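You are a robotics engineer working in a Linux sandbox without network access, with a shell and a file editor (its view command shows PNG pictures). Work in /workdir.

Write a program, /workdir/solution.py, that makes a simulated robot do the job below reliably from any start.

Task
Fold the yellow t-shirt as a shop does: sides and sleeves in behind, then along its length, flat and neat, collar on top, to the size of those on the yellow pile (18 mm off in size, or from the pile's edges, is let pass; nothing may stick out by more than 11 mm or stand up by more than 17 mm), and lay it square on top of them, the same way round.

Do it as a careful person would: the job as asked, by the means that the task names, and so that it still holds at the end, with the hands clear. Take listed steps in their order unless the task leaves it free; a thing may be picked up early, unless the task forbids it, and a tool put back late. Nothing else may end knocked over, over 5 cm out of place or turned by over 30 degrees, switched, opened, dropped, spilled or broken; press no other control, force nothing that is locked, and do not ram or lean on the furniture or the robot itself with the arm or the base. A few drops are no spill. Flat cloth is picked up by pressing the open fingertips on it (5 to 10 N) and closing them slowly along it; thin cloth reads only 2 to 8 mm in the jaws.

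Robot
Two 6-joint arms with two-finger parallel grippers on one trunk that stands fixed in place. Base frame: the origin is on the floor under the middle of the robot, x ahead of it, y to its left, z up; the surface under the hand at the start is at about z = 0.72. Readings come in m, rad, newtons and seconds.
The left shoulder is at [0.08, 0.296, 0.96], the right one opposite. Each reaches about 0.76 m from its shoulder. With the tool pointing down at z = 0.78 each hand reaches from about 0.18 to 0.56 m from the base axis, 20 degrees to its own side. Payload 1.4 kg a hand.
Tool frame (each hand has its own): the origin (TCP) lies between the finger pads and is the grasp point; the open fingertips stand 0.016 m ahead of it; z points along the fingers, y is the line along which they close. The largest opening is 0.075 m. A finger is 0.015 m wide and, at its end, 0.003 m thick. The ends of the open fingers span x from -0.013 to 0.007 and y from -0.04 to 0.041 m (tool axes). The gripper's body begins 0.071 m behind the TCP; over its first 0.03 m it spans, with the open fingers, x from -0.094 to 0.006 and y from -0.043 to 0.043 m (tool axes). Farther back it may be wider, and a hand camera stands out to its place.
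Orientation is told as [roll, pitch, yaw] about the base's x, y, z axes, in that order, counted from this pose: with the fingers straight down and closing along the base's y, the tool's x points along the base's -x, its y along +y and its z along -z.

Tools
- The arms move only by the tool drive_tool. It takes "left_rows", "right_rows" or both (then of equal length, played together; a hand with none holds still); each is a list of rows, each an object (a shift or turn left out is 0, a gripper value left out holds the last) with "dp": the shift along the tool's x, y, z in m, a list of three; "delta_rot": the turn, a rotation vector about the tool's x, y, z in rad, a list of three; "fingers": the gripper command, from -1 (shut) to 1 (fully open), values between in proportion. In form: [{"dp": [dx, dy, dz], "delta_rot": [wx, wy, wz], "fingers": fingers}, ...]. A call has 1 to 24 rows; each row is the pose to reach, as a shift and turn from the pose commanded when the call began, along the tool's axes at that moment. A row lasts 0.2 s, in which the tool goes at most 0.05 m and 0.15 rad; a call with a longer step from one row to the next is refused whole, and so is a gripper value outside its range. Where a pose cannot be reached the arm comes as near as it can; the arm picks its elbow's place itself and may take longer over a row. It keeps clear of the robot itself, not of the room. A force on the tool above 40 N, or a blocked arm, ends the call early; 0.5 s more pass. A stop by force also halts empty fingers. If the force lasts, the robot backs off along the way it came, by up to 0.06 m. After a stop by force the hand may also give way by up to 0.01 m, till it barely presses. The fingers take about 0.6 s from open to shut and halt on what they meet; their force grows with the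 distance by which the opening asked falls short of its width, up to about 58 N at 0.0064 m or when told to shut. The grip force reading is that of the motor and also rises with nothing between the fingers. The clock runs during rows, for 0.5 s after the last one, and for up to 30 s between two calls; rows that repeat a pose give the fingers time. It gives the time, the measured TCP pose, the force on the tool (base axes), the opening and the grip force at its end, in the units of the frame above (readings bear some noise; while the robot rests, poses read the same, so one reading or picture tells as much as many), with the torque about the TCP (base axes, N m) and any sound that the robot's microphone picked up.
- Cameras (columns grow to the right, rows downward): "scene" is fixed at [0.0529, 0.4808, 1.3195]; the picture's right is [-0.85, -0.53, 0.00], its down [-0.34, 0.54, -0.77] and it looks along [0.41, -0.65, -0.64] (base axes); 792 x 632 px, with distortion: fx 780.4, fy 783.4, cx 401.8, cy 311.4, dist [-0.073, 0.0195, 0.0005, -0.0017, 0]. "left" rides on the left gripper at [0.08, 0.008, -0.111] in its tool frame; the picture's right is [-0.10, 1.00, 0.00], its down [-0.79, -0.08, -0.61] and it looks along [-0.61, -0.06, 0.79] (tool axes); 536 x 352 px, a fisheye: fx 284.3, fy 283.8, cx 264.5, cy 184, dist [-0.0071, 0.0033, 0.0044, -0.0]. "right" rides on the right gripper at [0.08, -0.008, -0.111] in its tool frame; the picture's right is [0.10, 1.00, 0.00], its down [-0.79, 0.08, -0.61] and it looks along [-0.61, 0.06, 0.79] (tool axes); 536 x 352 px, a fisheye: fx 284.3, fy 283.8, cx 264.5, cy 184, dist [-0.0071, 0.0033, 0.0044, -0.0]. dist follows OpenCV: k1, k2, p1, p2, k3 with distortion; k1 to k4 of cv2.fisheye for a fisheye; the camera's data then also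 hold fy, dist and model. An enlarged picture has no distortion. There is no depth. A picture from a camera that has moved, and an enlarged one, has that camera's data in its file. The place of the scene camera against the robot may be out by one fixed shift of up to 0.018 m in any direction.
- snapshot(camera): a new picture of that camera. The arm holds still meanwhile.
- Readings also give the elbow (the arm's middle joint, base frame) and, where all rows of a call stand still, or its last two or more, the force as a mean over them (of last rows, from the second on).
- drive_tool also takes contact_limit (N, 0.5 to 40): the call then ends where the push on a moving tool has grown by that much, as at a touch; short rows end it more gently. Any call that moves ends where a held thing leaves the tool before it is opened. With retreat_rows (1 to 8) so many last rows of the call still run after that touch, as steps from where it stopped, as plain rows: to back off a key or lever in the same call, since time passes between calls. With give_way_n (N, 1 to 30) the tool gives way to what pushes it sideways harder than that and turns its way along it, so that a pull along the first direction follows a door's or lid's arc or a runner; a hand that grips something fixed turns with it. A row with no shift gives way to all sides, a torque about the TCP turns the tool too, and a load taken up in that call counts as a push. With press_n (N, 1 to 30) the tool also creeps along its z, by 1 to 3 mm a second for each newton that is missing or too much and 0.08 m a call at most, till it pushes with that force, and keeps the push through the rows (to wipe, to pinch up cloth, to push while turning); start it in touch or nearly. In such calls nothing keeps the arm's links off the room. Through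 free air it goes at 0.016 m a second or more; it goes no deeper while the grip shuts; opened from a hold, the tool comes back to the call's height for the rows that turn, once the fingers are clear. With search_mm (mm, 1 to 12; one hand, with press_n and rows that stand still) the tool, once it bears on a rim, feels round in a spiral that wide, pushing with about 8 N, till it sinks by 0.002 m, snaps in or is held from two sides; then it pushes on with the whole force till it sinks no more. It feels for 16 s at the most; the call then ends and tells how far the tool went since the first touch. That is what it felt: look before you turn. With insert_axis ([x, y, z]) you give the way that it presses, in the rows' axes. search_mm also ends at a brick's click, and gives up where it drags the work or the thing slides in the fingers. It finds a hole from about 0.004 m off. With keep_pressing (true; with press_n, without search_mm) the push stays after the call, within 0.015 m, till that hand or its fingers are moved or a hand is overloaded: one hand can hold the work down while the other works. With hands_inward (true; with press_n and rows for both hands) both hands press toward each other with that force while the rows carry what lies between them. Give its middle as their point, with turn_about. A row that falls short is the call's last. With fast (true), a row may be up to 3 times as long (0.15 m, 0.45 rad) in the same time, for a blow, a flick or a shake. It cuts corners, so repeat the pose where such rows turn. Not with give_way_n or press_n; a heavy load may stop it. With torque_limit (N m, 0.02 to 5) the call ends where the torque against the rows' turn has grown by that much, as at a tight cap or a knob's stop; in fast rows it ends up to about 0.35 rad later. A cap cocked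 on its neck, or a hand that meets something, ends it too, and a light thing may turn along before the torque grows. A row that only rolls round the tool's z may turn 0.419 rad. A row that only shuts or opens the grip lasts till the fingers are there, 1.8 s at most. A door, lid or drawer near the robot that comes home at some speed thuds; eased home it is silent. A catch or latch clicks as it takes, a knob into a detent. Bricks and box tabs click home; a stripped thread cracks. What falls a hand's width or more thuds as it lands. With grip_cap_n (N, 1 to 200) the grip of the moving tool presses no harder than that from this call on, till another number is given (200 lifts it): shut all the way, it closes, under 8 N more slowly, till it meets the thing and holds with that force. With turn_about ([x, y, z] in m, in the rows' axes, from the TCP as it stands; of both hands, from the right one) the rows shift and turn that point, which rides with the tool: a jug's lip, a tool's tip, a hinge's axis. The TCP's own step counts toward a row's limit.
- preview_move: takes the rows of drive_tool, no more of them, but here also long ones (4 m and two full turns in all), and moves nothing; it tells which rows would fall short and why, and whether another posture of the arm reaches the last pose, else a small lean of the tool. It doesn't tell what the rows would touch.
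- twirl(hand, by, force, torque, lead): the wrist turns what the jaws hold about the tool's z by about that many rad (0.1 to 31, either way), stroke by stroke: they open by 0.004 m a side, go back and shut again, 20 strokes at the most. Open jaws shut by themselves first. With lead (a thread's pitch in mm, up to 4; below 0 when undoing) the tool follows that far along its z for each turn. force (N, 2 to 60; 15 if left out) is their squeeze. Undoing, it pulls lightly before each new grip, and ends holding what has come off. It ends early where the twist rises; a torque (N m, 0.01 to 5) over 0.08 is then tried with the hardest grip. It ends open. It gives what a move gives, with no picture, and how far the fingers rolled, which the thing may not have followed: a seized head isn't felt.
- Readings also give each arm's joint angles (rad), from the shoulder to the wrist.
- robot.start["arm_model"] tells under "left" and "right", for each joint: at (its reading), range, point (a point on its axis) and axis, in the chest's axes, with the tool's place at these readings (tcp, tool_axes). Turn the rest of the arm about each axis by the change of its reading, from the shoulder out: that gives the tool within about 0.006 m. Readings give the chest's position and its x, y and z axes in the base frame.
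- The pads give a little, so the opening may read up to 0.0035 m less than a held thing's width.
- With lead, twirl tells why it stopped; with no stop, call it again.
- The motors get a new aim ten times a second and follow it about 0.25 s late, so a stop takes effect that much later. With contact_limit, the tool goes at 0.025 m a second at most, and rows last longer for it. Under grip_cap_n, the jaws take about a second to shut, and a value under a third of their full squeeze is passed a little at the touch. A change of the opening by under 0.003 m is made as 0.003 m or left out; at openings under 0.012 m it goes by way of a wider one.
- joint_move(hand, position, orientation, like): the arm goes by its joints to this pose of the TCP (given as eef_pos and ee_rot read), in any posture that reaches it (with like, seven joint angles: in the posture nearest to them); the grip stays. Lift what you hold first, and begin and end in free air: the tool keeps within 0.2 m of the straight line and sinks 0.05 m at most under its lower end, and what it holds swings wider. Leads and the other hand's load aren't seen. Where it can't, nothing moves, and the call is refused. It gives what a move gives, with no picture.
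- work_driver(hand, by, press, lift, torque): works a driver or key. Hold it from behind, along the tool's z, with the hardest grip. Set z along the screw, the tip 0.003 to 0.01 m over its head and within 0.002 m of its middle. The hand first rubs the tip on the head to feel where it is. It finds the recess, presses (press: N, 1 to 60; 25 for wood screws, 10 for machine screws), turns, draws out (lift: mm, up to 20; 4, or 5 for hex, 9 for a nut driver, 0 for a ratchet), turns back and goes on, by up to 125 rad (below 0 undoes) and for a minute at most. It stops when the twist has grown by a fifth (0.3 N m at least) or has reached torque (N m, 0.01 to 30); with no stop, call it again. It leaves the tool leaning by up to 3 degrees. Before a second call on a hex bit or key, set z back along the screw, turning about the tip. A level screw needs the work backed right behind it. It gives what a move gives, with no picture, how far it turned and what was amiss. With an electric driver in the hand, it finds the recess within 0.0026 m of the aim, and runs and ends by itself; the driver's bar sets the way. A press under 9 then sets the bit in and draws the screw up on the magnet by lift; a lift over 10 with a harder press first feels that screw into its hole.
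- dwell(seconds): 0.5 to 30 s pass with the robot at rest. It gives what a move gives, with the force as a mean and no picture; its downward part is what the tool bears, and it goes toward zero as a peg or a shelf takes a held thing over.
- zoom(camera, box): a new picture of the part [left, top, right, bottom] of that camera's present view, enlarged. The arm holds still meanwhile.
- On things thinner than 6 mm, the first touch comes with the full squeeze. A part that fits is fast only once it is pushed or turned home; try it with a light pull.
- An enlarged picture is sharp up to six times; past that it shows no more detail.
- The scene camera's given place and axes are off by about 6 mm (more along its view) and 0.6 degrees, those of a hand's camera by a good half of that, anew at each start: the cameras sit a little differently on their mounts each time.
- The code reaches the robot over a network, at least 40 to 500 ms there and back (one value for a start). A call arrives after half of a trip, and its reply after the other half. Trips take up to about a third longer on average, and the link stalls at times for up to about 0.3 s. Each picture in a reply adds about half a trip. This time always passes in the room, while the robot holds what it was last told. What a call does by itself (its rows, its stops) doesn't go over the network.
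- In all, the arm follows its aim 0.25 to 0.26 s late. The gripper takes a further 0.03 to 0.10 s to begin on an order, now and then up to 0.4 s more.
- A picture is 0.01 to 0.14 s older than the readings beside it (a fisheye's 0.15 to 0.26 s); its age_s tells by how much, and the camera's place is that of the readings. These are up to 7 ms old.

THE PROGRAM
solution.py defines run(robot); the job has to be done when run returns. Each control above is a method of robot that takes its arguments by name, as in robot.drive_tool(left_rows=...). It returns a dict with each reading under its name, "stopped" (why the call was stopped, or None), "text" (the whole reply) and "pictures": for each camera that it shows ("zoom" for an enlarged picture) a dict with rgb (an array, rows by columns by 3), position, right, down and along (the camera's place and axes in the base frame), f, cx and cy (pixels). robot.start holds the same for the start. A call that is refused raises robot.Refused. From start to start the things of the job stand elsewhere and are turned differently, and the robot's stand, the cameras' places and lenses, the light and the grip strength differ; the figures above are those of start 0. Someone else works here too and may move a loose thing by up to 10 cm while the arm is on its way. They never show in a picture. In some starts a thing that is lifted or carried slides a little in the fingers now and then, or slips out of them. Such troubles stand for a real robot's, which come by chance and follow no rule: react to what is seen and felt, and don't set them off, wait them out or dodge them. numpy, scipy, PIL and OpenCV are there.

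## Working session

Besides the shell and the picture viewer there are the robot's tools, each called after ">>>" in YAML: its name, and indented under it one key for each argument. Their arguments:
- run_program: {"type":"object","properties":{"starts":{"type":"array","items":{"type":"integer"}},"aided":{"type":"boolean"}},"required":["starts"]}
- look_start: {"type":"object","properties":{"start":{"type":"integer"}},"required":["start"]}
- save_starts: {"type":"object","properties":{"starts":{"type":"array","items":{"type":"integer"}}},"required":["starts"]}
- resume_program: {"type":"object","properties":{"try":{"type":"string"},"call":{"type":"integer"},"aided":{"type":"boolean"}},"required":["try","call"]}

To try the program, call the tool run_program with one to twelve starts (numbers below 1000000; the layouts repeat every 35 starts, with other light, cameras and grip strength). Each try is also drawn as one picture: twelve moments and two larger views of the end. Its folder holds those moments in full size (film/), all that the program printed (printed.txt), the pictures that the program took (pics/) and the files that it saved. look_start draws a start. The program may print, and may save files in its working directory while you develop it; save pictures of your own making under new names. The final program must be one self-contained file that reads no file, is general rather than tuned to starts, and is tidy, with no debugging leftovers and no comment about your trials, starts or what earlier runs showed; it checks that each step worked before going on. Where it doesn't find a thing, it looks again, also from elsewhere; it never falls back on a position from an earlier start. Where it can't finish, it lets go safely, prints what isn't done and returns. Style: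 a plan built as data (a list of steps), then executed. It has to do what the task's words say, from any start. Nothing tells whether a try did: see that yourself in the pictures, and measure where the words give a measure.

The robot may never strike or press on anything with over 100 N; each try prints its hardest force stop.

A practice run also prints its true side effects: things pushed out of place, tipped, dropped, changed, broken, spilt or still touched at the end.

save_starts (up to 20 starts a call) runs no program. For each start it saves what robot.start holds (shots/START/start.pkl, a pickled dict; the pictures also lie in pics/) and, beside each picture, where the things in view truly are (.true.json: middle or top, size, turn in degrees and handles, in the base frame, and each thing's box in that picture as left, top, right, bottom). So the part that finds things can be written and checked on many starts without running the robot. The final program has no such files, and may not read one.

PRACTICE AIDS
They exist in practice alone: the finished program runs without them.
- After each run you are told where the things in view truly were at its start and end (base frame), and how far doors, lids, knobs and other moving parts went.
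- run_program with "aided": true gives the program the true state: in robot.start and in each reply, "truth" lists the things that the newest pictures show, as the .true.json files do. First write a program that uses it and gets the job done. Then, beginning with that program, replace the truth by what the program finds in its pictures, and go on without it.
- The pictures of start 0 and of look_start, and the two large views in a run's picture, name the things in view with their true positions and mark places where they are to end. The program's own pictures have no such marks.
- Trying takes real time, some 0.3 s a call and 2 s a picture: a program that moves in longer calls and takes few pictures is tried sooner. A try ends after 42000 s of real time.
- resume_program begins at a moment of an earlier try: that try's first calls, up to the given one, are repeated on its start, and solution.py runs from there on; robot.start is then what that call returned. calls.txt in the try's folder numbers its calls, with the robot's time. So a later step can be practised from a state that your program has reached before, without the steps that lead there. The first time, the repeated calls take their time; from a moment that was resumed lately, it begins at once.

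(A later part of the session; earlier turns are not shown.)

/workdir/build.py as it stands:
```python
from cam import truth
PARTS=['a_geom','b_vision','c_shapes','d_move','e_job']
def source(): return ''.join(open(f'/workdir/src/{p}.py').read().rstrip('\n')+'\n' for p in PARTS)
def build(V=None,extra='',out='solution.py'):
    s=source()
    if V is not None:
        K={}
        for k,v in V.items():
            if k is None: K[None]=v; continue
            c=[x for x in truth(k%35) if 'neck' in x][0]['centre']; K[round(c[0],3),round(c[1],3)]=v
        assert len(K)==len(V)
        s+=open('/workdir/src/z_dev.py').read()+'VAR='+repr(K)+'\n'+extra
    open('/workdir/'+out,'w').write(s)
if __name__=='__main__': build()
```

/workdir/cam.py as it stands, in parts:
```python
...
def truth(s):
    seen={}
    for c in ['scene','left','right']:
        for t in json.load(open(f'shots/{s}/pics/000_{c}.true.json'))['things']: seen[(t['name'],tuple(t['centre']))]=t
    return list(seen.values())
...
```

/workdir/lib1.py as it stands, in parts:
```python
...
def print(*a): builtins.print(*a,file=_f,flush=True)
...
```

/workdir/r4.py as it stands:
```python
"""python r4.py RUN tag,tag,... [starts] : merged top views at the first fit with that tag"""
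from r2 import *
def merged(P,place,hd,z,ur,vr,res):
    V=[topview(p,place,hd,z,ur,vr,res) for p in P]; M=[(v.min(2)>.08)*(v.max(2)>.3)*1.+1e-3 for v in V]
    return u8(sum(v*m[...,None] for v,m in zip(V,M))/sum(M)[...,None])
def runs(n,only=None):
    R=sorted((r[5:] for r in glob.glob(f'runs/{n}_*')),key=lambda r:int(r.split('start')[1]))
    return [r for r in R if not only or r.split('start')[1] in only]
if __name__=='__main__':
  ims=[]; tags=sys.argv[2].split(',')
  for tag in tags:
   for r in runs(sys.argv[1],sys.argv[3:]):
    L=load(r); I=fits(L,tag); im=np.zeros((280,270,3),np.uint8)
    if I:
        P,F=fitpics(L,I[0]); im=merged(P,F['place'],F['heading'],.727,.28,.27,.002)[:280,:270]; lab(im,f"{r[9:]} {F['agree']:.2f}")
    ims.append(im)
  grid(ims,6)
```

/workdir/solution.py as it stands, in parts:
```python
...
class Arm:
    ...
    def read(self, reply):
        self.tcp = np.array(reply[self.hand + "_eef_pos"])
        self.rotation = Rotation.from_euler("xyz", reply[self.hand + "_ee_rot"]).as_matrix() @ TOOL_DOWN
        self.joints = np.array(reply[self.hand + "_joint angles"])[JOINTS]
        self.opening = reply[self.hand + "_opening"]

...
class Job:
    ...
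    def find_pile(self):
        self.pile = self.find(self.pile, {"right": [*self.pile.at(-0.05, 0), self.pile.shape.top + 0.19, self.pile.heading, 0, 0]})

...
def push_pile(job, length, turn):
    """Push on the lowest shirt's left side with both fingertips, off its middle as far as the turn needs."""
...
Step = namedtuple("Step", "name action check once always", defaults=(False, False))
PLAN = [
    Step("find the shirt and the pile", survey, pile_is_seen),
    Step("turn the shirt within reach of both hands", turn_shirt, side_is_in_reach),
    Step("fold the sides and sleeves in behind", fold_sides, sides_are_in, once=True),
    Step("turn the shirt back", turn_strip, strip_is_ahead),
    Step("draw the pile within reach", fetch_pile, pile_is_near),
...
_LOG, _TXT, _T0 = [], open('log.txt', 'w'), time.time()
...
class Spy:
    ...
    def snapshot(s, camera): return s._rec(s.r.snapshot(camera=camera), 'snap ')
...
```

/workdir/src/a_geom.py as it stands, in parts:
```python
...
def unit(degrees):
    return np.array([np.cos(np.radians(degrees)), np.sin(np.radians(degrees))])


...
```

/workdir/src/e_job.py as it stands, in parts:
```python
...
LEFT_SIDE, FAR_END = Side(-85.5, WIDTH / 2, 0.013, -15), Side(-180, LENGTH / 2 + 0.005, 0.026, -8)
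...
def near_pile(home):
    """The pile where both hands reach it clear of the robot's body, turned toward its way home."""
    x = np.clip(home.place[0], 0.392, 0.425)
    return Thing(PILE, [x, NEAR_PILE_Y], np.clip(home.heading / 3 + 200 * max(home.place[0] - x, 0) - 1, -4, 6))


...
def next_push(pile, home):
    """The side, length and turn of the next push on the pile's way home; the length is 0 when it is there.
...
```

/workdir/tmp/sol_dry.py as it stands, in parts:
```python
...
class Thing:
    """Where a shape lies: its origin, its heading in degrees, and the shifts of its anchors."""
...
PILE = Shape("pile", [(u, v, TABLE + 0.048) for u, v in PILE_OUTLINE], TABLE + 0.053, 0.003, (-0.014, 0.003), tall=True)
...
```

```bash
cd /workdir; cat mk19.py; echo ------; cat src/z_dev.py; echo ------; cat src/x_extra.py; echo -----; cat r13.py; echo ----; cat r14.py; echo ----; cat r7.py
```

```text
"""oblique pushes on the bare pile"""
from build import *
V={6:dict(TEST=[(.08,0,-22),(.08,0,22)]),21:dict(TEST=[(.08,0,-30),(.08,0,30)]),26:dict(TEST=[(.1,0,-22),(.1,0,15)]),24:dict(TEST=[(.1,15,-22),(.08,-10,22)]),
   34:dict(TEST=[(.1,0,22),(.1,10,-22)]),8:dict(TEST=[(.1,-15,-15),(.08,15,15)]),31:dict(TEST=[(.1,0,-22),(.1,0,-22)]),33:dict(TEST=[(.1,-10,22),(.1,0,-35)]),
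   32:dict(TEST=[(.08,0,-22),(.08,0,35)]),18:dict(TEST=[(.07,10,-22),(.06,0,10)])}
build(V,'''
def EXTRA():
    def pushes(job):
        for p in TEST:
            push_pile(job, *p); job.find_pile()
    PLAN[1:] = [Step('push', pushes, lambda job: None)]
''')
print(list(V))
------


# ================================================================ development only
import builtins, inspect, pickle, time, traceback
_LOG, _TXT, _T0 = [], open('log.txt', 'w'), time.time()
def note(*a): builtins.print(*a, file=_TXT, flush=True)
def _where():
    f, names = inspect.currentframe(), []
    while f:
        if f.f_code.co_name in ('carry_out', 'run', '_run'): break
        names.append(f.f_code.co_name); f = f.f_back
    return '/'.join(n for n in reversed(names) if n not in ('_where', 'drive_tool', 'snapshot', 'drive', '<listcomp>', '<dictcomp>', '_rec', '_fit', 'dwell', 'check'))
_JOB = []
class Spy:
    def __init__(s, robot): s.r, s.start, s.Refused, s.last = robot, robot.start, robot.Refused, robot.start; _LOG.append({**robot.start, 'tag': 'start'})
    def _rec(s, r, kind, **k): _LOG.append({**s.last, **r, 'tag': kind + _where(), **k}); return r
    def drive_tool(s, **a):
        r = s.last = s._rec(s.r.drive_tool(**a), '', args=a); n = len(a.get('left_rows') or a.get('right_rows'))
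        note(len(_LOG) - 1, _LOG[-1]['tag'], n, f"t={r['clock']:.1f} real={time.time()-_T0:.0f}", r['stopped'] or '')
        for h in HANDS:
            if h + '_rows' in a and _JOB:
                arm = _JOB[0].hands.arms[h]; arm.read(r); _LOG[-1][h + '_tip'] = arm.tip(); _LOG[-1][h + '_aim'] = arm.pose
                note('     ', h[0], np.round(arm.tip(), 4), 'off', np.round((arm.tip() - arm.pose[:3]) * 1e3, 1), 'F', r[h + '_force'], r[h + '_opening'])
        for l in r['text'].split('\n'):
            if 'reach' in l or 'sound' in l or 'left the' in l or 'leant' in l: note('    >>', l)
        return r
    def dwell(s, **a): r = s.last = s._rec(s.r.dwell(**a), 'dwell '); return r
    def snapshot(s, camera): return s._rec(s.r.snapshot(camera=camera), 'snap ')
_fit0 = fit
def fit(pictures, guess, *a, **k):
    t0 = time.process_time(); t = _fit0(pictures, guess, *a, **k); name = next((n for n, v in globals().items() if v is t.shape), 'ON_PILE')
    _LOG[-1].setdefault('fits', []).append(dict(shape=name, place=t.place, heading=t.heading, warp=t.warp, n=t.edge_count, agree=t.agreement, errors=[(p.arm.hand, p.error) for p in pictures]))
    note('  FIT', len(_LOG) - 1, name, np.round(t.place, 4), round(t.heading, 1), np.round(t.warp.ravel() * 1e3).astype(int), t.edge_count, round(t.agreement, 2), f'cpu {time.process_time()-t0:.2f}')
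    return t
def mark(job, name, cams=('scene',)):
    T = []
    for c in cams: T += job.hands.robot.snapshot(camera=c).get('truth') or []; _LOG[-1]['mark'] = name
    sh = next((t for t in T if 'neck' in t), None); pl = sorted({str(t): t for t in T if t['name'].startswith('folded')}.values(), key=lambda t: t['centre'][2])
    if T: note('TRUTH', name, repr((sh, [(t['centre'], t['yaw'] + 90) for t in pl])))
_A0 = Arm.aims
def _aims(s, poses):
    out = _A0(s, poses); e = [np.degrees(np.linalg.norm(rotvec(R @ tool_axes(*p[3:]).T))) for p, (_, R) in zip(poses, out)]
    if max(e) > 9: k = int(np.argmax(e)); note('  ORI', s.hand, _where(), round(e[k]), np.round(poses[k], 2))
    return out
Arm.aims = _aims
_J0 = Job.__init__
def _init(s, robot): _J0(s, robot); _JOB.append(s)
Job.__init__ = _init
_T1 = Trouble.__init__
def _ti(s, *a): _T1(s, *a); note('TROUBLE', *a)
Trouble.__init__ = _ti
def _marked(step):
    def check(job):
        try: step.check(job)
        finally: mark(job, step.action.__name__)
    return step._replace(check=check)
_run = run
def run(robot):
    global PLAN
    key = next((tuple(np.round(t['centre'][:2], 3)) for t in robot.start.get('truth') or [] if 'neck' in t), None)
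    v = VAR.get(key, VAR.get(None, {})); note('VAR', v); globals().update(v)
    if 'EXTRA' in globals(): EXTRA()
    PLAN = [_marked(s) for s in PLAN]
    try: _run(Spy(robot))
    except Exception: builtins.print(traceback.format_exc()[-600:]); note(traceback.format_exc())
    finally: pickle.dump(_LOG, open('log.pkl', 'wb'))
------
def EXTRA():
    d0 = Spy.drive_tool
    def drive_tool(s, **a):
        r = d0(s, **a); tag = _LOG[-1]['tag']
        if any(k in tag for k in SCENE_AFTER): s.snapshot('scene'); _LOG[-1]['after'] = tag
        if any(k in tag for k in HAND_AFTER):
            for h in HANDS: s.snapshot(h); _LOG[-1]['after'] = tag
        return r
    Spy.drive_tool = drive_tool
    i = next(i for i, s in enumerate(PLAN) if s.action is leave_shirt); c0 = PLAN[i].check
    def side_view(job):
        try: c0(job)
        finally:
            job.hands.robot.snapshot('right'); _LOG[-1]['after'] = 'top'
            job.hands.move({'left': [*job.pile.at(0, .215), .80, job.pile.heading - 90, 45, 0]}, WIDE)
            job.hands.robot.snapshot('left'); _LOG[-1]['after'] = 'side'
            job.hands.move({'left': PARKED})
    PLAN[i] = PLAN[i]._replace(check=side_view)
SCENE_AFTER = ('fold_onto_pile/carry', 'fold_onto_pile/pinch/pinch')
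HAND_AFTER = ()
-----
"""pushes against truth"""
from r4 import *
for r in runs(sys.argv[1],sys.argv[2:]):
    L=load(r); print(r[9:],'home',end=' '); pl=None; seen=False
    for i,d in enumerate(L):
        p=sorted([t for t in d.get('truth') or [] if t['name'].startswith('folded')],key=lambda t:t['centre'][2])
        if len(p)==3 and 'pictures' in d and d['pictures']:
            pl=p
            if not seen: print(p[0]['centre'][:2],p[0]['yaw']+90); seen=True
        if 'fits' in d and ('return' in d['tag'] or 'shirt_is_on' in d['tag']) :
            F=d['fits'][-1]; o,h=np.array(pl[0]['centre'][:2]),pl[0]['yaw']+90
            print('    fit',F['shape'],(loc([[*F['place'],0]],o,h)[0][:2]*1e3).round(),round(F['heading']-h,1),'true',o*1e3,h,'stack',[(loc([t['centre']],o,h)[0][:2]*1e3).round().tolist() for t in pl[1:]])
        if 'push_pile' in d['tag'] and 'right_tip' in d and d['right_tip'][2]<.76:
            o,h=np.array(pl[0]['centre'][:2]),pl[0]['yaw']+90
            nxt=sorted([t for t in L[i+1].get('truth') or [] if t['name'].startswith('folded')],key=lambda t:t['centre'][2]) if L[i+1]['tag'].startswith('snap') else []
            if len(nxt)==3: o,h=np.array(nxt[0]['centre'][:2]),nxt[0]['yaw']+90
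            print('    ',i,d['tag'][-12:],'tip in pile',(loc([d['right_tip']],o,h)[0]*1e3-[0,0,720]).round(),'aim yaw',round(d['right_aim'][3]-90-h),'F',d['right_force'],'h',h)
----
"""python r14.py RUN [starts]: side views, rectified onto the vertical plane through the pile's axis"""
from r4 import *
ims=[]
for r in runs(sys.argv[1],sys.argv[2:]):
    L=load(r); A=arms(L); T=[x for x in truths(r) if x[0]=='fold_onto_pile']
    if not T: continue
    k,t,pl=T[0]; o,h=np.array(pl[-1][0][:2]),pl[-1][1]
    for i,d in enumerate(L):
        if d.get('after')=='side':
            p=pic(A,d); F=[F for e in L[:i] for F in e.get('fits',[]) if any(hh=='left' for hh,_ in F['errors'])][-1]
            p.error=[e for hh,e in F['errors'] if hh=='left'][-1]
            u,z=np.meshgrid(np.arange(-.16,.16,.0006),np.arange(.85,.70,-.0006))
            xy=o+u[...,None]*unit(h)+.085*unit(h+90)
            px=p.pixels(np.dstack([xy,z])).astype(np.float32)
            im=cv2.remap(np.ascontiguousarray(d['pictures']['left']['rgb']),px,None,cv2.INTER_CUBIC)
            im=np.clip(im*(200/np.percentile(im,90)),0,255).astype(np.uint8)
            ims.append(lab(im,f"{r[9:]} {t['top_z']}"))
grid(ims,3)
----
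"""python r7.py RUN : numbers and top views of the packet as laid"""
from r4 import *
ims=[]
for r in runs(sys.argv[1],sys.argv[2:]):
    L=load(r); v=eval(open(f'runs/{r}/log.txt').readline()[4:]); T=truths(r)
    P=[d for d in L if d['tag'].startswith('fold_onto_pile/pinch/pinch') and 'press' not in d['tag']]
    print(r[9:],list(v.values()),'jaws',[(round(d['left_opening']*1e3,1),round(d['right_opening']*1e3,1)) for d in P],[l.strip()[8:60] for l in open(f'runs/{r}/log.txt') if l.startswith('TROUBLE')][:3])
    for k,t,pl in T:
        if t and k in('turn_strip',):
            nk=np.array(t['neck'][:2]); c=np.array(t['centre'][:2]); h=bearing(nk-c); o=nk-unit(h)*.2435
            print('   ',k[-5:],f(order(loc(t['corners'],o,h))),'own',f(loc(t['own_corners'],o,h)),t['top_z'])
        if t and pl and k==('leave_shirt' if any(x[0]=='leave_shirt' for x in T) else 'fold_onto_pile'):
            o,h=np.array(pl[-1][0][:2]),pl[-1][1]; C=order(loc(t['corners'],o,h))*1e3
            print('    laid ',f(C/1e3),'own',f(loc(t['own_corners']+[t['neck']],o,h),.782),t['top_z'],'W %d %d mid %d %d'%(C[3,1]-C[0,1],C[2,1]-C[1,1],(C[3,1]+C[0,1])/2,(C[2,1]+C[1,1])/2),'pile',[int(x*1e3) for x in loc([p[0] for p in pl],o,h)[:2,0]],round(h))
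            I=fits(L,'shirt_is_on_pile')
            if I:
                P,F=fitpics(L,I[0]); im=u8(topview(P[0],o,h,.795,.168,.168,.0012))[:280,:280]; cv2.rectangle(im,(140-89,140-102),(140+89,140+102),(0,0,255),1); ims.append(lab(im,f"{r[9:]} {t['top_z']}"))
grid(ims,6)
```

```bash
cd /workdir; cat cam.py | head -60; python - <<'E'
from cam import truth
for k in range(35):
    t=truth(k)
    p=[x for x in t if 'neck' not in x]
    s=[x for x in t if 'neck' in x][0]
    print(k,[round(v,3) for v in s['centre']],[( [round(v,3) for v in x['centre']], x.get('yaw')) for x in p][:1], [x.get('name') for x in p])
E
```

```text
import numpy as np, cv2, pickle, json
from kin import *
def camR(p):
    R=np.array([p['right'],p['down'],p['along']],float).T
    u,_,vt=np.linalg.svd(R); return u@vt
def project(p,X,R=None,t=None):
    R=camR(p) if R is None else R; t=np.array(p['position']) if t is None else t
    c=(np.asarray(X,float)-t)@R; d=p.get('dist',np.zeros(5)); fy=p.get('fy',p['f'])
    if p.get('model')=='fisheye':
        r=np.hypot(c[...,0],c[...,1]); th=np.arctan2(r,c[...,2]); t2=th*th
        s=th*(1+t2*(d[0]+t2*(d[1]+t2*(d[2]+t2*d[3]))))/np.maximum(r,1e-9)
        return np.stack([p['cx']+p['f']*c[...,0]*s,p['cy']+fy*c[...,1]*s],-1)
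    z=np.maximum(c[...,2],1e-3); x=c[...,0]/z;y=c[...,1]/z;r2=np.minimum(x*x+y*y,1.5);k=1+r2*(d[0]+r2*(d[1]+r2*d[4]))
    return np.stack([p['cx']+p['f']*(x*k+2*d[2]*x*y+d[3]*(r2+2*x*x)),p['cy']+fy*(y*k+d[2]*(r2+2*y*y)+2*d[3]*x*y)],-1)
def rays(p,uv):
    uv=np.asarray(uv,float).reshape(-1,1,2); K=np.array([[p['f'],0,p['cx']],[0,p.get('fy',p['f']),p['cy']],[0,0,1]])
    if p.get('model')=='fisheye':
        x=(uv[:,0,0]-p['cx'])/p['f'];y=(uv[:,0,1]-p['cy'])/p['fy'];rd=np.hypot(x,y);th=rd.copy();d=p['dist']
        for i in range(5):
            t2=th*th; th=rd/(1+t2*(d[0]+t2*(d[1]+t2*(d[2]+t2*d[3]))))
        s=np.sin(th)/np.maximum(rd,1e-9); return np.stack([x*s,y*s,np.cos(th)],-1)
    n=cv2.undistortPoints(uv,K,np.array(p.get('dist',np.zeros(5)),float))[:,0]; v=np.c_[n,np.ones(len(n))]; return v/np.linalg.norm(v,axis=1,keepdims=True)
def onplane(p,uv,z,R=None,t=None):
    R=camR(p) if R is None else R; t=np.array(p['position']) if t is None else t
    d=rays(p,uv)@R.T; return t+d*((z-t[2])/d[:,2])[:,None]
def shirt_frame(t):
    c=np.array(t['own_corners'])[:,:2]; o=(c[0]+c[1])/2; u=(c[2]+c[3])/2-o; u/=np.linalg.norm(u); return o,u,np.array([-u[1],u[0]])
def truth(s):
    seen={}
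    for c in ['scene','left','right']:
        for t in json.load(open(f'shots/{s}/pics/000_{c}.true.json'))['things']: seen[(t['name'],tuple(t['centre']))]=t
    return list(seen.values())
def rect(p,o,u,v,z=.724,R=None,t=None,res=.001,ur=(-.05,.55),vr=(-.33,.33)):
    U,V=np.meshgrid(np.arange(ur[1],ur[0],-res),np.arange(vr[1],vr[0],-res),indexing='ij')
    X=np.dstack([o[0]+U*u[0]+V*v[0],o[1]+U*u[1]+V*v[1],U*0+z]); m=project(p,X,R,t).astype(np.float32)
    return cv2.remap(p['rgb'],m[...,0],m[...,1],cv2.INTER_LINEAR)
0 [0.469, 0.071, 0.722] [([0.345, -0.345, 0.772], -93.0)] ['folded yellow t-shirt', 'folded yellow t-shirt', 'folded yellow t-shirt', 'red tape gun']
1 [0.46, 0.001, 0.722] [([0.364, 0.414, 0.749], 10.0)] ['red tape gun', 'folded yellow t-shirt', 'folded yellow t-shirt', 'folded yellow t-shirt']
2 [0.48, 0.045, 0.722] [([0.418, -0.409, 0.772], -95.0)] ['folded yellow t-shirt', 'folded yellow t-shirt', 'folded yellow t-shirt']
3 [0.506, -0.073, 0.722] [([0.475, -0.548, 0.772], -88.0)] ['folded yellow t-shirt', 'folded yellow t-shirt', 'folded yellow t-shirt', 'red tape gun']
4 [0.434, 0.064, 0.722] [([0.31, -0.403, 0.772], -90.0)] ['folded yellow t-shirt', 'red tape gun', 'folded yellow t-shirt', 'folded yellow t-shirt']
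5 [0.42, -0.006, 0.722] [([0.328, -0.399, 0.772], -76.0)] ['folded yellow t-shirt', 'folded yellow t-shirt', 'folded yellow t-shirt', 'red tape gun']
6 [0.437, 0.103, 0.722] [([0.469, -0.378, 0.772], -85.0)] ['folded yellow t-shirt', 'folded yellow t-shirt', 'folded yellow t-shirt']
7 [0.52, 0.118, 0.722] [([0.405, -0.291, 0.772], -96.0)] ['folded yellow t-shirt', 'folded yellow t-shirt', 'folded yellow t-shirt', 'red tape gun']
8 [0.539, 0.093, 0.722] [([0.352, -0.369, 0.772], -87.0)] ['folded yellow t-shirt', 'folded yellow t-shirt', 'folded yellow t-shirt', 'red tape gun']
9 [0.504, 0.095, 0.722] [([0.414, 0.514, 0.749], 10.0)] ['red tape gun']
10 [0.497, -0.004, 0.722] [([0.416, -0.48, 0.772], -91.0)] ['folded yellow t-shirt', 'folded yellow t-shirt', 'folded yellow t-shirt', 'red tape gun']
11 [0.467, 0.023, 0.722] [([0.364, 0.464, 0.749], 10.0)] ['red tape gun', 'folded yellow t-shirt', 'folded yellow t-shirt']
12 [0.479, -0.027, 0.722] [([0.442, -0.472, 0.772], -81.0)] ['folded yellow t-shirt', 'folded yellow t-shirt', 'folded yellow t-shirt']
13 [0.471, -0.071, 0.722] [([0.343, -0.514, 0.772], -76.0)] ['folded yellow t-shirt', 'folded yellow t-shirt', 'folded yellow t-shirt', 'red tape gun']
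14 [0.466, 0.065, 0.722] [([0.336, -0.34, 0.772], -92.0)] ['folded yellow t-shirt', 'folded yellow t-shirt', 'folded yellow t-shirt', 'red tape gun']
15 [0.473, -0.069, 0.722] [([0.333, -0.498, 0.772], -92.0)] ['folded yellow t-shirt', 'folded yellow t-shirt', 'folded yellow t-shirt', 'red tape gun']
16 [0.458, 0.095, 0.722] [([0.355, -0.312, 0.772], -74.0)] ['folded yellow t-shirt', 'folded yellow t-shirt', 'folded yellow t-shirt', 'red tape gun']
17 [0.449, 0.065, 0.722] [([0.325, -0.448, 0.772], -94.0)] ['folded yellow t-shirt', 'folded yellow t-shirt', 'folded yellow t-shirt', 'red tape gun']
18 [0.468, 0.053, 0.722] [([0.326, -0.405, 0.772], -94.0)] ['folded yellow t-shirt', 'folded yellow t-shirt', 'folded yellow t-shirt', 'red tape gun']
19 [0.417, -0.001, 0.722] [([0.347, -0.449, 0.772], -76.0)] ['folded yellow t-shirt', 'folded yellow t-shirt', 'red tape gun', 'folded yellow t-shirt']
20 [0.466, 0.045, 0.722] [([0.366, -0.451, 0.772], -88.0)] ['folded yellow t-shirt', 'folded yellow t-shirt', 'folded yellow t-shirt', 'red tape gun']
21 [0.468, 0.095, 0.722] [([0.433, -0.379, 0.772], -87.0)] ['folded yellow t-shirt', 'folded yellow t-shirt', 'folded yellow t-shirt', 'red tape gun']
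22 [0.483, 0.021, 0.722] [([0.315, -0.384, 0.772], -100.0)] ['folded yellow t-shirt', 'red tape gun', 'folded yellow t-shirt', 'folded yellow t-shirt']
23 [0.48, 0.047, 0.722] [([0.354, -0.401, 0.772], -79.0)] ['folded yellow t-shirt', 'folded yellow t-shirt', 'folded yellow t-shirt', 'red tape gun']
24 [0.443, 0.09, 0.722] [([0.357, -0.349, 0.772], -104.0)] ['folded yellow t-shirt', 'red tape gun', 'folded yellow t-shirt', 'folded yellow t-shirt']
25 [0.455, 0.025, 0.722] [([0.365, -0.403, 0.772], -82.0)] ['folded yellow t-shirt', 'folded yellow t-shirt', 'folded yellow t-shirt']
26 [0.481, 0.152, 0.722] [([0.483, -0.343, 0.772], -86.0)] ['folded yellow t-shirt', 'folded yellow t-shirt', 'folded yellow t-shirt', 'red tape gun']
27 [0.475, 0.024, 0.722] [([0.383, -0.418, 0.772], -93.0)] ['folded yellow t-shirt', 'folded yellow t-shirt', 'folded yellow t-shirt', 'red tape gun']
28 [0.487, 0.04, 0.722] [([0.314, -0.41, 0.772], -96.0)] ['folded yellow t-shirt', 'folded yellow t-shirt', 'folded yellow t-shirt', 'red tape gun']
29 [0.428, 0.082, 0.722] [([0.364, 0.514, 0.749], 10.0)] ['red tape gun']
30 [0.475, -0.042, 0.722] [([0.396, -0.445, 0.772], -106.0)] ['folded yellow t-shirt', 'folded yellow t-shirt', 'folded yellow t-shirt']
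31 [0.522, 0.096, 0.722] [([0.37, -0.311, 0.772], -95.0)] ['folded yellow t-shirt', 'folded yellow t-shirt', 'folded yellow t-shirt', 'red tape gun']
32 [0.45, 0.039, 0.722] [([0.321, -0.368, 0.772], -97.0)] ['folded yellow t-shirt', 'folded yellow t-shirt', 'folded yellow t-shirt', 'red tape gun']
33 [0.492, 0.098, 0.722] [([0.353, -0.329, 0.772], -87.0)] ['folded yellow t-shirt', 'folded yellow t-shirt', 'folded yellow t-shirt', 'red tape gun']
34 [0.439, 0.097, 0.722] [([0.316, -0.333, 0.772], -96.0)] ['folded yellow t-shirt', 'red tape gun', 'folded yellow t-shirt', 'folded yellow t-shirt']
```

```bash
cd /workdir; cat > mk20.py <<'E'
"""far-end pulls on the bare pile"""
from build import *
build({None:{}},'''
def EXTRA():
    def pushes(job):
        push_pile(job, FAR_END, 0.05, 0); job.find_pile()
    PLAN[1:] = [Step('push', pushes, lambda job: None)]
    d0 = Spy.drive_tool
    def drive_tool(s, **a):
        r = d0(s, **a); tag = _LOG[-1]['tag']
        if 'push_pile' in tag: s.snapshot('scene'); _LOG[-1]['after'] = tag
        return r
    Spy.drive_tool = drive_tool
''')
E
python mk20.py; sed -i "s/x\[0\]=='fold_onto_pile'/x[0]=='leave_shirt'/" r14.py; python -c "import ast;ast.parse(open('solution.py').read())"
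```

```text
(no output)
```

>>> run_program:
  starts: [7,31,27,2,25,24,33]
  aided: true

```text
start 7: the program ran to its end; ended at 23 s after 20 calls; force stops 0; side effects: none; picture: runs/037_start7/film.png
truly, at the start (base frame, m): yellow t-shirt middle [0.52, 0.118, 0.722], its own corners (two of the hem, then the upper outer ends) [[0.272, 0.316, 0.722], [0.25, -0.048, 0.723], [0.63, -0.163, 0.722], [0.663, 0.385, 0.723]], the middle of its top edge [0.744, 0.105, 0.722], 100% lying open; folded yellow t-shirt middle [0.405, -0.291, 0.772], turned -96.0 degrees; folded yellow t-shirt middle [0.414, -0.297, 0.751], turned -95.0 degrees; folded yellow t-shirt middle [0.408, -0.293, 0.73], turned -98.0 degrees; red tape gun middle [0.414, 0.564, 0.749], turned 10.0 degrees
truly, at the end (base frame, m): yellow t-shirt middle [0.52, 0.118, 0.722], its own corners (two of the hem, then the upper outer ends) [[0.272, 0.316, 0.722], [0.25, -0.048, 0.723], [0.63, -0.163, 0.722], [0.663, 0.385, 0.723]], the middle of its top edge [0.744, 0.105, 0.722], 100% lying open; folded yellow t-shirt middle [0.355, -0.281, 0.772], turned -99.0 degrees; folded yellow t-shirt middle [0.364, -0.29, 0.751], turned -98.0 degrees; folded yellow t-shirt middle [0.373, -0.288, 0.73], turned -99.0 degrees

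start 31: the program ran to its end; ended at 35 s after 28 calls; force stops 0; side effects: ht pile was pushed out of place; picture: runs/037_start31/film.png
truly, at the start (base frame, m): yellow t-shirt middle [0.522, 0.096, 0.722], its own corners (two of the hem, then the upper outer ends) [[0.244, 0.25, 0.722], [0.283, -0.113, 0.723], [0.677, -0.163, 0.723], [0.619, 0.382, 0.723]], the middle of its top edge [0.745, 0.12, 0.722], 100% lying open; folded yellow t-shirt middle [0.37, -0.311, 0.772], turned -95.0 degrees; folded yellow t-shirt middle [0.379, -0.316, 0.751], turned -94.0 degrees; folded yellow t-shirt middle [0.373, -0.312, 0.73], turned -96.0 degrees; red tape gun middle [0.414, 0.514, 0.749], turned 10.0 degrees
truly, at the end (base frame, m): yellow t-shirt middle [0.522, 0.096, 0.722], its own corners (two of the hem, then the upper outer ends) [[0.244, 0.25, 0.722], [0.283, -0.113, 0.723], [0.677, -0.163, 0.723], [0.619, 0.382, 0.723]], the middle of its top edge [0.745, 0.12, 0.722], 100% lying open; folded yellow t-shirt middle [0.304, -0.298, 0.772], turned -98.0 degrees; folded yellow t-shirt middle [0.312, -0.306, 0.751], turned -97.0 degrees; folded yellow t-shirt middle [0.317, -0.304, 0.73], turned -99.0 degrees; red tape gun middle [0.414, 0.514, 0.749], turned 10.0 degrees

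start 27: the program ran to its end; ended at 24 s after 20 calls; force stops 0; side effects: ht pile was pushed out of place; picture: runs/037_start27/film.png
truly, at the start (base frame, m): yellow t-shirt middle [0.475, 0.024, 0.722], its own corners (two of the hem, then the upper outer ends) [[0.223, 0.218, 0.722], [0.208, -0.147, 0.723], [0.59, -0.255, 0.723], [0.613, 0.293, 0.723]], the middle of its top edge [0.699, 0.015, 0.722], 100% lying open; folded yellow t-shirt middle [0.383, -0.418, 0.772], turned -93.0 degrees; folded yellow t-shirt middle [0.392, -0.421, 0.751], turned -92.0 degrees; folded yellow t-shirt middle [0.386, -0.418, 0.73], turned -94.0 degrees; red tape gun middle [0.364, 0.464, 0.749], turned 10.0 degrees
truly, at the end (base frame, m): yellow t-shirt middle [0.475, 0.024, 0.722], its own corners (two of the hem, then the upper outer ends) [[0.223, 0.218, 0.722], [0.208, -0.147, 0.723], [0.59, -0.255, 0.723], [0.613, 0.293, 0.723]], the middle of its top edge [0.699, 0.015, 0.722], 100% lying open; folded yellow t-shirt middle [0.317, -0.41, 0.772], turned -96.0 degrees; folded yellow t-shirt middle [0.326, -0.416, 0.751], turned -95.0 degrees; folded yellow t-shirt middle [0.331, -0.413, 0.73], turned -97.0 degrees; red tape gun middle [0.364, 0.464, 0.749], turned 10.0 degrees

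start 2: the program ran to its end; ended at 24 s after 20 calls; force stops 0; side effects: none; picture: runs/037_start2/film.png
truly, at the start (base frame, m): yellow t-shirt middle [0.48, 0.045, 0.722], its own corners (two of the hem, then the upper outer ends) [[0.203, 0.2, 0.722], [0.24, -0.163, 0.723], [0.634, -0.215, 0.723], [0.578, 0.331, 0.723]], the middle of its top edge [0.703, 0.068, 0.722], 100% lying open; folded yellow t-shirt middle [0.418, -0.409, 0.772], turned -95.0 degrees; folded yellow t-shirt middle [0.427, -0.414, 0.751], turned -94.0 degrees; folded yellow t-shirt middle [0.421, -0.411, 0.73], turned -97.0 degrees
truly, at the end (base frame, m): yellow t-shirt middle [0.48, 0.045, 0.722], its own corners (two of the hem, then the upper outer ends) [[0.203, 0.2, 0.722], [0.24, -0.163, 0.723], [0.634, -0.215, 0.723], [0.578, 0.331, 0.723]], the middle of its top edge [0.703, 0.068, 0.722], 100% lying open; folded yellow t-shirt middle [0.363, -0.402, 0.772], turned -97.0 degrees; folded yellow t-shirt middle [0.372, -0.409, 0.751], turned -96.0 degrees; folded yellow t-shirt middle [0.384, -0.407, 0.73], turned -98.0 degrees; red tape gun middle [0.364, 0.464, 0.749], turned 10.0 degrees

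start 25: the program ran to its end; ended at 28 s after 20 calls; force stops 0; side effects: none; picture: runs/037_start25/film.png
truly, at the start (base frame, m): yellow t-shirt middle [0.455, 0.025, 0.722], its own corners (two of the hem, then the upper outer ends) [[0.177, 0.178, 0.722], [0.216, -0.184, 0.723], [0.611, -0.234, 0.723], [0.551, 0.311, 0.723]], the middle of its top edge [0.678, 0.049, 0.722], 100% lying open; folded yellow t-shirt middle [0.365, -0.403, 0.772], turned -82.0 degrees; folded yellow t-shirt middle [0.378, -0.398, 0.751], turned -81.0 degrees; folded yellow t-shirt middle [0.371, -0.394, 0.73], turned -84.0 degrees
truly, at the end (base frame, m): yellow t-shirt middle [0.455, 0.025, 0.722], its own corners (two of the hem, then the upper outer ends) [[0.177, 0.178, 0.722], [0.216, -0.184, 0.723], [0.611, -0.234, 0.723], [0.551, 0.311, 0.723]], the middle of its top edge [0.678, 0.049, 0.722], 100% lying open; folded yellow t-shirt middle [0.312, -0.408, 0.772], turned -85.0 degrees; folded yellow t-shirt middle [0.325, -0.403, 0.751], turned -84.0 degrees; folded yellow t-shirt middle [0.324, -0.4, 0.73], turned -86.0 degrees; red tape gun middle [0.364, 0.464, 0.749], turned 10.0 degrees

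start 24: the program ran to its end; ended at 23 s after 20 calls; force stops 0; side effects: none; picture: runs/037_start24/film.png
truly, at the start (base frame, m): yellow t-shirt middle [0.443, 0.09, 0.722], its own corners (two of the hem, then the upper outer ends) [[0.175, 0.259, 0.722], [0.193, -0.105, 0.723], [0.583, -0.177, 0.723], [0.556, 0.371, 0.723]], the middle of its top edge [0.667, 0.102, 0.722], 100% lying open; folded yellow t-shirt middle [0.357, -0.349, 0.772], turned -104.0 degrees; red tape gun middle [0.364, 0.514, 0.749], turned 10.0 degrees; folded yellow t-shirt middle [0.365, -0.36, 0.751], turned -103.0 degrees; folded yellow t-shirt middle [0.361, -0.351, 0.73], turned -105.0 degrees
truly, at the end (base frame, m): yellow t-shirt middle [0.443, 0.09, 0.722], its own corners (two of the hem, then the upper outer ends) [[0.175, 0.259, 0.722], [0.193, -0.105, 0.723], [0.583, -0.177, 0.723], [0.556, 0.371, 0.723]], the middle of its top edge [0.667, 0.102, 0.722], 100% lying open; folded yellow t-shirt middle [0.303, -0.336, 0.772], turned -107.0 degrees; folded yellow t-shirt middle [0.311, -0.346, 0.751], turned -106.0 degrees; folded yellow t-shirt middle [0.324, -0.342, 0.73], turned -108.0 degrees; red tape gun middle [0.364, 0.514, 0.749], turned 10.0 degrees

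start 33: the program ran to its end; ended at 26 s after 20 calls; force stops 0; side effects: none; picture: runs/037_start33/film.png
truly, at the start (base frame, m): yellow t-shirt middle [0.492, 0.098, 0.722], its own corners (two of the hem, then the upper outer ends) [[0.25, 0.303, 0.722], [0.217, -0.06, 0.723], [0.594, -0.186, 0.723], [0.643, 0.36, 0.723]], the middle of its top edge [0.715, 0.078, 0.722], 100% lying open; folded yellow t-shirt middle [0.353, -0.329, 0.772], turned -87.0 degrees; folded yellow t-shirt middle [0.366, -0.326, 0.751], turned -85.0 degrees; folded yellow t-shirt middle [0.359, -0.323, 0.73], turned -88.0 degrees; red tape gun middle [0.414, 0.514, 0.749], turned 10.0 degrees
truly, at the end (base frame, m): yellow t-shirt middle [0.492, 0.098, 0.722], its own corners (two of the hem, then the upper outer ends) [[0.25, 0.303, 0.722], [0.217, -0.06, 0.723], [0.594, -0.186, 0.723], [0.643, 0.36, 0.723]], the middle of its top edge [0.715, 0.078, 0.722], 100% lying open; folded yellow t-shirt middle [0.3, -0.328, 0.772], turned -90.0 degrees; folded yellow t-shirt middle [0.312, -0.328, 0.751], turned -89.0 degrees; folded yellow t-shirt middle [0.319, -0.325, 0.73], turned -90.0 degrees; red tape gun middle [0.414, 0.514, 0.749], turned 10.0 degrees
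```

```bash
cd /workdir; grep -h -A1 "push_pile" runs/037_start7/log.txt | head -30; grep -h ORI runs/037_start*/log.txt; cat > t14.py <<'E'
from build import source
from cam import truth
import numpy as np,sys
exec(source())
RIGHT_SHOULDER=np.array([9,9])
import glob,pickle
H={}
for k in range(35):
    p=sorted([x for x in truth(k) if x['name'].startswith('folded')],key=lambda t:t['centre'][2])
    if p: H[k]=(p[0]['centre'][:2],p[0]['yaw']+90)
for k,(c,h) in H.items():
    home=Thing(PILE,c,h); pile=near_pile(home); seq=[]
    for _ in range(5):
        side,l,t=next_push(pile,home)
        if not l: break
        pile=Thing(PILE,pile.place+l*unit(pile.heading+t/2+side.angle),pile.heading+t); seq.append((round(l*1e3),round(t),round(pile.heading)))
    print(k,c,h,'miss',((pile.place-home.place)*1e3).round(),round(pile.heading-h),seq)
E
python t14.py
```

```text
  ORI right pushes/push_pile/move/follow/<genexpr>/_aims 22 [ 0.57 -0.31  0.87 -5.44 -8.    0.  ]
10 pushes/push_pile/move/follow 11 t=12.3 real=39 
      r [ 0.5717 -0.3077  0.8709] off [-0.1 -0.2  0.9] F [-6.0, 0.1, -1.3] 0.0751
  ORI right pushes/push_pile/move/follow/<genexpr>/_aims 22 [ 0.57 -0.31  0.87 -5.44 -8.    0.  ]
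12 pushes/push_pile/move/follow 7 t=14.5 real=45 
      r [ 0.5722 -0.3082  0.7457] off [ 0.5 -0.7 -0.3] F [-3.3, 0.8, 0.6] 0.0751
  ORI right pushes/push_pile/follow/<genexpr>/_aims 15 [ 0.57 -0.31  0.75 -5.44 -8.    0.  ]
14 pushes/push_pile/follow 11 t=17.5 real=64 
      r [ 0.4847 -0.2999  0.7438] off [ 2.6 -0.9 -2.2] F [4.8, -1.5, -0.8] 0.0751
  ORI right pushes/push_pile/follow/<genexpr>/_aims 13 [ 0.52 -0.3   0.88 -5.44 -8.    0.  ]
16 pushes/push_pile/follow 7 t=19.7 real=73 
      r [ 0.523  -0.3049  0.8845] off [-1.6 -1.2  0.7] F [3.8, 1.8, 0.2] 0.0751
  ORI right pushes/push_pile/move/follow/<genexpr>/_aims 26 [ 0.58 -0.42  0.87 -3.4  -8.    0.  ]
  ORI right pushes/push_pile/move/follow/<genexpr>/_aims 26 [ 0.58 -0.42  0.86 -3.4  -8.    0.  ]
  ORI right pushes/push_pile/follow/<genexpr>/_aims 19 [ 0.57 -0.42  0.75 -3.4  -8.    0.  ]
  ORI right pushes/push_pile/follow/<genexpr>/_aims 18 [ 0.53 -0.41  0.88 -3.4  -8.    0.  ]
  ORI right pushes/find_pile/find/move/follow/<genexpr>/_aims 16 [ 0.48 -0.41  0.9  -3.4  -5.86  0.  ]
  ORI right pushes/push_pile/move/follow/<genexpr>/_aims 12 [  0.5   -0.39   0.87 -13.1   -8.     0.  ]
  ORI right pushes/push_pile/move/follow/<genexpr>/_aims 11 [  0.5   -0.39   0.86 -13.1   -8.     0.  ]
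  ORI right pushes/push_pile/move/follow/<genexpr>/_aims 14 [ 0.51 -0.39  0.87  6.52 -8.    0.  ]
  ORI right pushes/push_pile/move/follow/<genexpr>/_aims 13 [ 0.51 -0.39  0.86  6.52 -8.    0.  ]
  ORI right pushes/push_pile/move/follow/<genexpr>/_aims 17 [ 0.54 -0.43  0.87 -3.34 -8.    0.  ]
  ORI right pushes/push_pile/move/follow/<genexpr>/_aims 17 [ 0.54 -0.43  0.87 -3.34 -8.    0.  ]
  ORI right pushes/push_pile/follow/<genexpr>/_aims 10 [ 0.54 -0.43  0.75 -3.34 -8.    0.  ]
  ORI right pushes/find_pile/find/move/follow/<genexpr>/_aims 14 [ 0.47 -0.43  0.9  -3.34 -6.83  0.  ]
  ORI left let_go/release/follow/<genexpr>/_aims 10 [  0.28   0.2    1.04 -35.     0.     0.  ]
  ORI right let_go/release/follow/<genexpr>/_aims 10 [ 0.28 -0.15  1.04 25.    0.    0.  ]
  ORI left let_go/move/follow/<genexpr>/_aims 15 [  0.28   0.2    1.06 -35.     0.     0.  ]
  ORI right let_go/move/follow/<genexpr>/_aims 15 [ 0.28 -0.15  1.06 25.    0.    0.  ]
  ORI left survey/move/follow/<genexpr>/_aims 15 [  0.28   0.2    1.06 -34.12   0.     0.  ]
  ORI right survey/move/follow/<genexpr>/_aims 14 [ 0.28 -0.15  1.06 24.56  0.    0.  ]
  ORI right pushes/push_pile/move/follow/<genexpr>/_aims 11 [ 0.52 -0.33  0.87 -7.08 -8.    0.  ]
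  ORI right pushes/push_pile/move/follow/<genexpr>/_aims 11 [ 0.52 -0.33  0.86 -7.08 -8.    0.  ]
  ORI right pushes/push_pile/move/follow/<genexpr>/_aims 10 [ 0.52 -0.31  0.87  5.7  -8.    0.  ]
  ORI right pushes/push_pile/move/follow/<genexpr>/_aims 10 [ 0.52 -0.31  0.87  5.7  -8.    0.  ]
  ORI right pushes/push_pile/move/follow/<genexpr>/_aims 22 [ 0.57 -0.31  0.87 -5.44 -8.    0.  ]
  ORI right pushes/push_pile/move/follow/<genexpr>/_aims 22 [ 0.57 -0.31  0.87 -5.44 -8.    0.  ]
  ORI right pushes/push_pile/follow/<genexpr>/_aims 15 [ 0.57 -0.31  0.75 -5.44 -8.    0.  ]
  ORI right pushes/push_pile/follow/<genexpr>/_aims 13 [ 0.52 -0.3   0.88 -5.44 -8.    0.  ]
  ORI right pushes/find_pile/find/move/follow/<genexpr>/_aims 13 [ 0.49 -0.3   0.9  -5.44 -6.83  0.  ]
0 [0.348, -0.345] -5.0 miss [  7. -10.] -9 [(75, -26, -29), (75, 15, -14)]
1 [0.442, -0.462] -6.0 miss [-0. -2.] 1 [(150, 0, 0), (105, -5, -5)]
2 [0.421, -0.411] -7.0 miss [2. 6.] 0 [(120, 0, -3), (75, -4, -7)]
3 [0.479, -0.544] 0.0 miss [-3. -7.] -2 [(180, 0, 6), (165, -8, -2)]
4 [0.313, -0.4] -2.0 miss [ 5. -6.] -10 [(105, -42, -44), (105, 32, -12)]
5 [0.333, -0.389] 12.0 miss [10. -8.] -11 [(90, -40, -38), (45, 11, -26), (60, 27, 1)]
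6 [0.475, -0.371] 4.0 miss [-6.  2.] 4 [(90, 9, 15), (75, -8, 8)]
7 [0.408, -0.293] -8.0 miss [-2. -7.] 0 [(90, -4, -8)]
8 [0.358, -0.363] 2.0 miss [13.  4.] -6 [(75, -22, -23), (75, 19, -4)]
10 [0.419, -0.479] -3.0 miss [-0. -1.] 2 [(120, -6, -8), (150, 8, 0)]
11 [0.369, -0.449] 0.0 miss [ 2. -0.] -3 [(105, -16, -17), (135, 14, -3)]
12 [0.447, -0.463] 8.0 miss [ 4. -1.] -3 [(90, -9, -3), (165, 8, 5)]
13 [0.348, -0.504] 13.0 miss [ 7. -4.] -10 [(150, -30, -27), (150, 30, 3)]
14 [0.339, -0.339] -3.0 miss [18. -1.] -11 [(75, -30, -32), (60, 18, -14)]
15 [0.336, -0.497] -4.0 miss [-1. -7.] -6 [(150, -22, -25), (150, 15, -10)]
16 [0.36, -0.302] 15.0 miss [30.  2.] -13 [(45, -18, -14), (45, 16, 2)]
17 [0.329, -0.449] -5.0 miss [ 2. -8.] -7 [(135, -27, -30), (120, 18, -12)]
18 [0.329, -0.406] -6.0 miss [ 5. -6.] -9 [(120, -30, -33), (90, 18, -15)]
19 [0.351, -0.439] 12.0 miss [10. -9.] -9 [(120, -30, -27), (120, 30, 3)]
20 [0.371, -0.446] 1.0 miss [ 1. -3.] -4 [(105, -16, -16), (135, 14, -3)]
21 [0.439, -0.373] 2.0 miss [ 6. -1.] 0 [(165, 0, 2)]
22 [0.318, -0.389] -11.0 miss [ 9. -4.] -9 [(90, -32, -36), (105, 16, -20)]
23 [0.359, -0.391] 10.0 miss [12.  2.] -8 [(90, -27, -25), (90, 27, 2)]
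24 [0.361, -0.351] -15.0 miss [ 3. -6.] -4 [(75, -15, -19), (75, 0, -19)]
25 [0.371, -0.394] 6.0 miss [10.  4.] -5 [(90, -18, -17), (90, 18, 1)]
26 [0.489, -0.337] 2.0 miss [ -6. -11.] 8 [(75, 22, 28), (75, -19, 10)]
27 [0.386, -0.418] -4.0 miss [ 2. -2.] 0 [(120, -6, -8), (90, 4, -4)]
28 [0.317, -0.413] -7.0 miss [13.  3.] -7 [(105, -32, -35), (105, 21, -14)]
30 [0.4, -0.447] -17.0 miss [-2. -3.] 2 [(90, 4, 0), (150, -15, -14)]
31 [0.373, -0.312] -6.0 miss [10. -3.] -3 [(45, -9, -12), (60, 3, -9)]
32 [0.325, -0.371] -8.0 miss [ 11. -10.] -9 [(90, -32, -35), (90, 18, -17)]
33 [0.359, -0.323] 2.0 miss [17. -6.] -8 [(60, -21, -21), (60, 15, -6)]
34 [0.319, -0.336] -8.0 miss [ 15. -12.] -12 [(90, -40, -44), (60, 24, -20)]
```

```bash
cd /workdir; python r13.py 036 | grep -v push_pile | grep -v "tip in pile" | cut -c1-170
```

```text
1049 home [0.319, -0.336] -8.0
    fit PILE [ 36. -25.] 14.9 true [ 405. -237.] -15.0 stack [[12.0, -6.0], [8.0, 1.0]]
    fit PILE [ 58. -18.] 41.4 true [ 405. -237.] -15.0 stack [[12.0, -6.0], [8.0, 1.0]]
    fit PILE [-41. -28.] 10.0 true [ 405. -237.] -15.0 stack [[12.0, -6.0], [8.0, 1.0]]
    fit PILE [-11. -26.] 30.4 true [ 405. -237.] -15.0 stack [[12.0, -6.0], [8.0, 1.0]]
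    fit PILE [ 39. -29.] 34.5 true [ 405. -237.] -15.0 stack [[12.0, -6.0], [8.0, 1.0]]
    fit PILE [ 55. -20.] 36.8 true [ 405. -237.] -15.0 stack [[12.0, -6.0], [8.0, 1.0]]
1066 home [0.36, -0.303] 15.0
    fit ON_PILE [10.  4.] 3.9 true [ 347. -226.] -8.0 stack [[6.0, -3.0], [-4.0, 5.0]]
    fit ON_PILE [-12.  16.] 4.2 true [ 358. -295.] 7.0 stack [[6.0, -5.0], [-7.0, -6.0]]
    fit ON_PILE [-13.  17.] 4.5 true [ 359. -302.] 13.0 stack [[6.0, -4.0], [-7.0, -5.0]]
    fit ON_PILE [-12.  19.] 3.6 true [ 362. -307.] 16.0 stack [[5.0, -7.0], [-7.0, -5.0]]
    fit ON_PILE [-15.  21.] 4.3 true [ 363. -311.] 18.0 stack [[5.0, -7.0], [-7.0, -4.0]]
1090 home [0.333, -0.389] 12.0
    fit ON_PILE [-9.  2.] -0.0 true [ 368. -219.] -14.0 stack [[7.0, -8.0], [-4.0, 3.0]]
    fit ON_PILE [-21.   1.] 1.5 true [ 345. -311.] -23.0 stack [[6.0, -6.0], [-3.0, -2.0]]
    fit ON_PILE [-26.   2.] 0.8 true [ 344. -399.] 5.0 stack [[6.0, -3.0], [-8.0, -6.0]]
1107 home [0.318, -0.389] -11.0
    fit PILE [ 32. -17.] -0.7 true [ 365. -214.] -19.0 stack [[8.0, -7.0], [-3.0, -1.0]]
    fit PILE [ 38. -22.] -1.9 true [ 327. -291.] -39.0 stack [[6.0, -4.0], [-0.0, -4.0]]
    fit PILE [ 34. -21.] -3.7 true [ 296. -371.] -19.0 stack [[6.0, -6.0], [-3.0, -0.0]]
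1153 home [0.359, -0.323] 2.0
    fit ON_PILE [3. 2.] 5.7 true [ 357. -221.] -10.0 stack [[6.0, -3.0], [-4.0, 5.0]]
    fit ON_PILE [-8.  9.] 3.3 true [ 356. -329.] -3.0 stack [[6.0, -3.0], [-3.0, -0.0]]
1155 home [0.348, -0.345] -5.0
    fit ON_PILE [-7.  2.] 0.7 true [ 369. -213.] -10.0 stack [[7.0, -3.0], [-4.0, 5.0]]
    fit ON_PILE [-7. -3.] 1.3 true [ 364. -273.] -16.0 stack [[6.0, -7.0], [-5.0, 2.0]]
    fit ON_PILE [-14.   1.] 1.3 true [ 361. -345.] -11.0 stack [[6.0, -3.0], [-5.0, 5.0]]
1218 home [0.317, -0.413] -7.0
    fit ON_PILE [14. 11.] 6.3 true [ 355. -226.] -14.0 stack [[6.0, -7.0], [-5.0, 3.0]]
    fit ON_PILE [-6. 16.] 2.3 true [ 337. -306.] -21.0 stack [[7.0, -7.0], [-2.0, -2.0]]
    fit ON_PILE [-13.  23.] 2.5 true [ 316. -417.] -13.0 stack [[6.0, -5.0], [-4.0, 6.0]]
1228 home [0.479, -0.544] 0.0
    fit ON_PILE [-4.  4.] 4.4 true [ 408. -209.] -1.0 stack [[9.0, -3.0], [-5.0, -2.0]]
    fit ON_PILE [-29. -12.] 1.2 true [ 443. -369.] 8.0 stack [[6.0, -6.0], [-9.0, -10.0]]
    fit ON_PILE [-38. -18.] -1.3 true [ 490. -529.] 10.0 stack [[6.0, -13.0], [-10.0, -17.0]]
    fit ON_PILE [-40. -12.] -1.2 true [ 490. -529.] 10.0 stack [[6.0, -13.0], [-10.0, -17.0]]
1290 home [0.4, -0.447] -17.0
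    fit ON_PILE [ 14. -10.] 1.6 true [ 403. -208.] -1.0 stack [[9.0, -3.0], [-3.0, -3.0]]
    fit ON_PILE [-12.  -9.] -0.2 true [ 414. -293.] 1.0 stack [[8.0, -3.0], [-6.0, -4.0]]
    fit ON_PILE [-8. -2.] -0.1 true [ 414. -453.] -13.0 stack [[5.0, -5.0], [-5.0, 5.0]]
1302 home [0.408, -0.293] -8.0
    fit ON_PILE [-2. -5.] -0.3 true [ 395. -204.] -1.0 stack [[9.0, -3.0], [-3.0, -2.0]]
    fit ON_PILE [-15. -12.] 0.2 true [ 408. -290.] 0.0 stack [[9.0, -3.0], [-4.0, -3.0]]
1338 home [0.358, -0.363] 2.0
    fit ON_PILE [ 3. -1.] 4.9 true [ 362. -217.] -9.0 stack [[7.0, -3.0], [-4.0, 3.0]]
    fit ON_PILE [-12.  20.] 1.1 true [ 362. -279.] -10.0 stack [[6.0, -2.0], [-4.0, 5.0]]
    fit ON_PILE [-14.  12.] 1.0 true [ 367. -377.] -1.0 stack [[9.0, -3.0], [-4.0, -2.0]]
1391 home [0.489, -0.338] 2.0
    fit ON_PILE [-19. -13.] 4.3 true [ 449. -186.] 5.0 stack [[6.0, -4.0], [-8.0, -7.0]]
    fit ON_PILE [-46.  -6.] 0.6 true [ 474. -261.] 16.0 stack [[5.0, -10.0], [-7.0, -9.0]]
    fit ON_PILE [-46.  -6.] 0.2 true [ 508. -342.] 11.0 stack [[6.0, -7.0], [-8.0, -10.0]]
```

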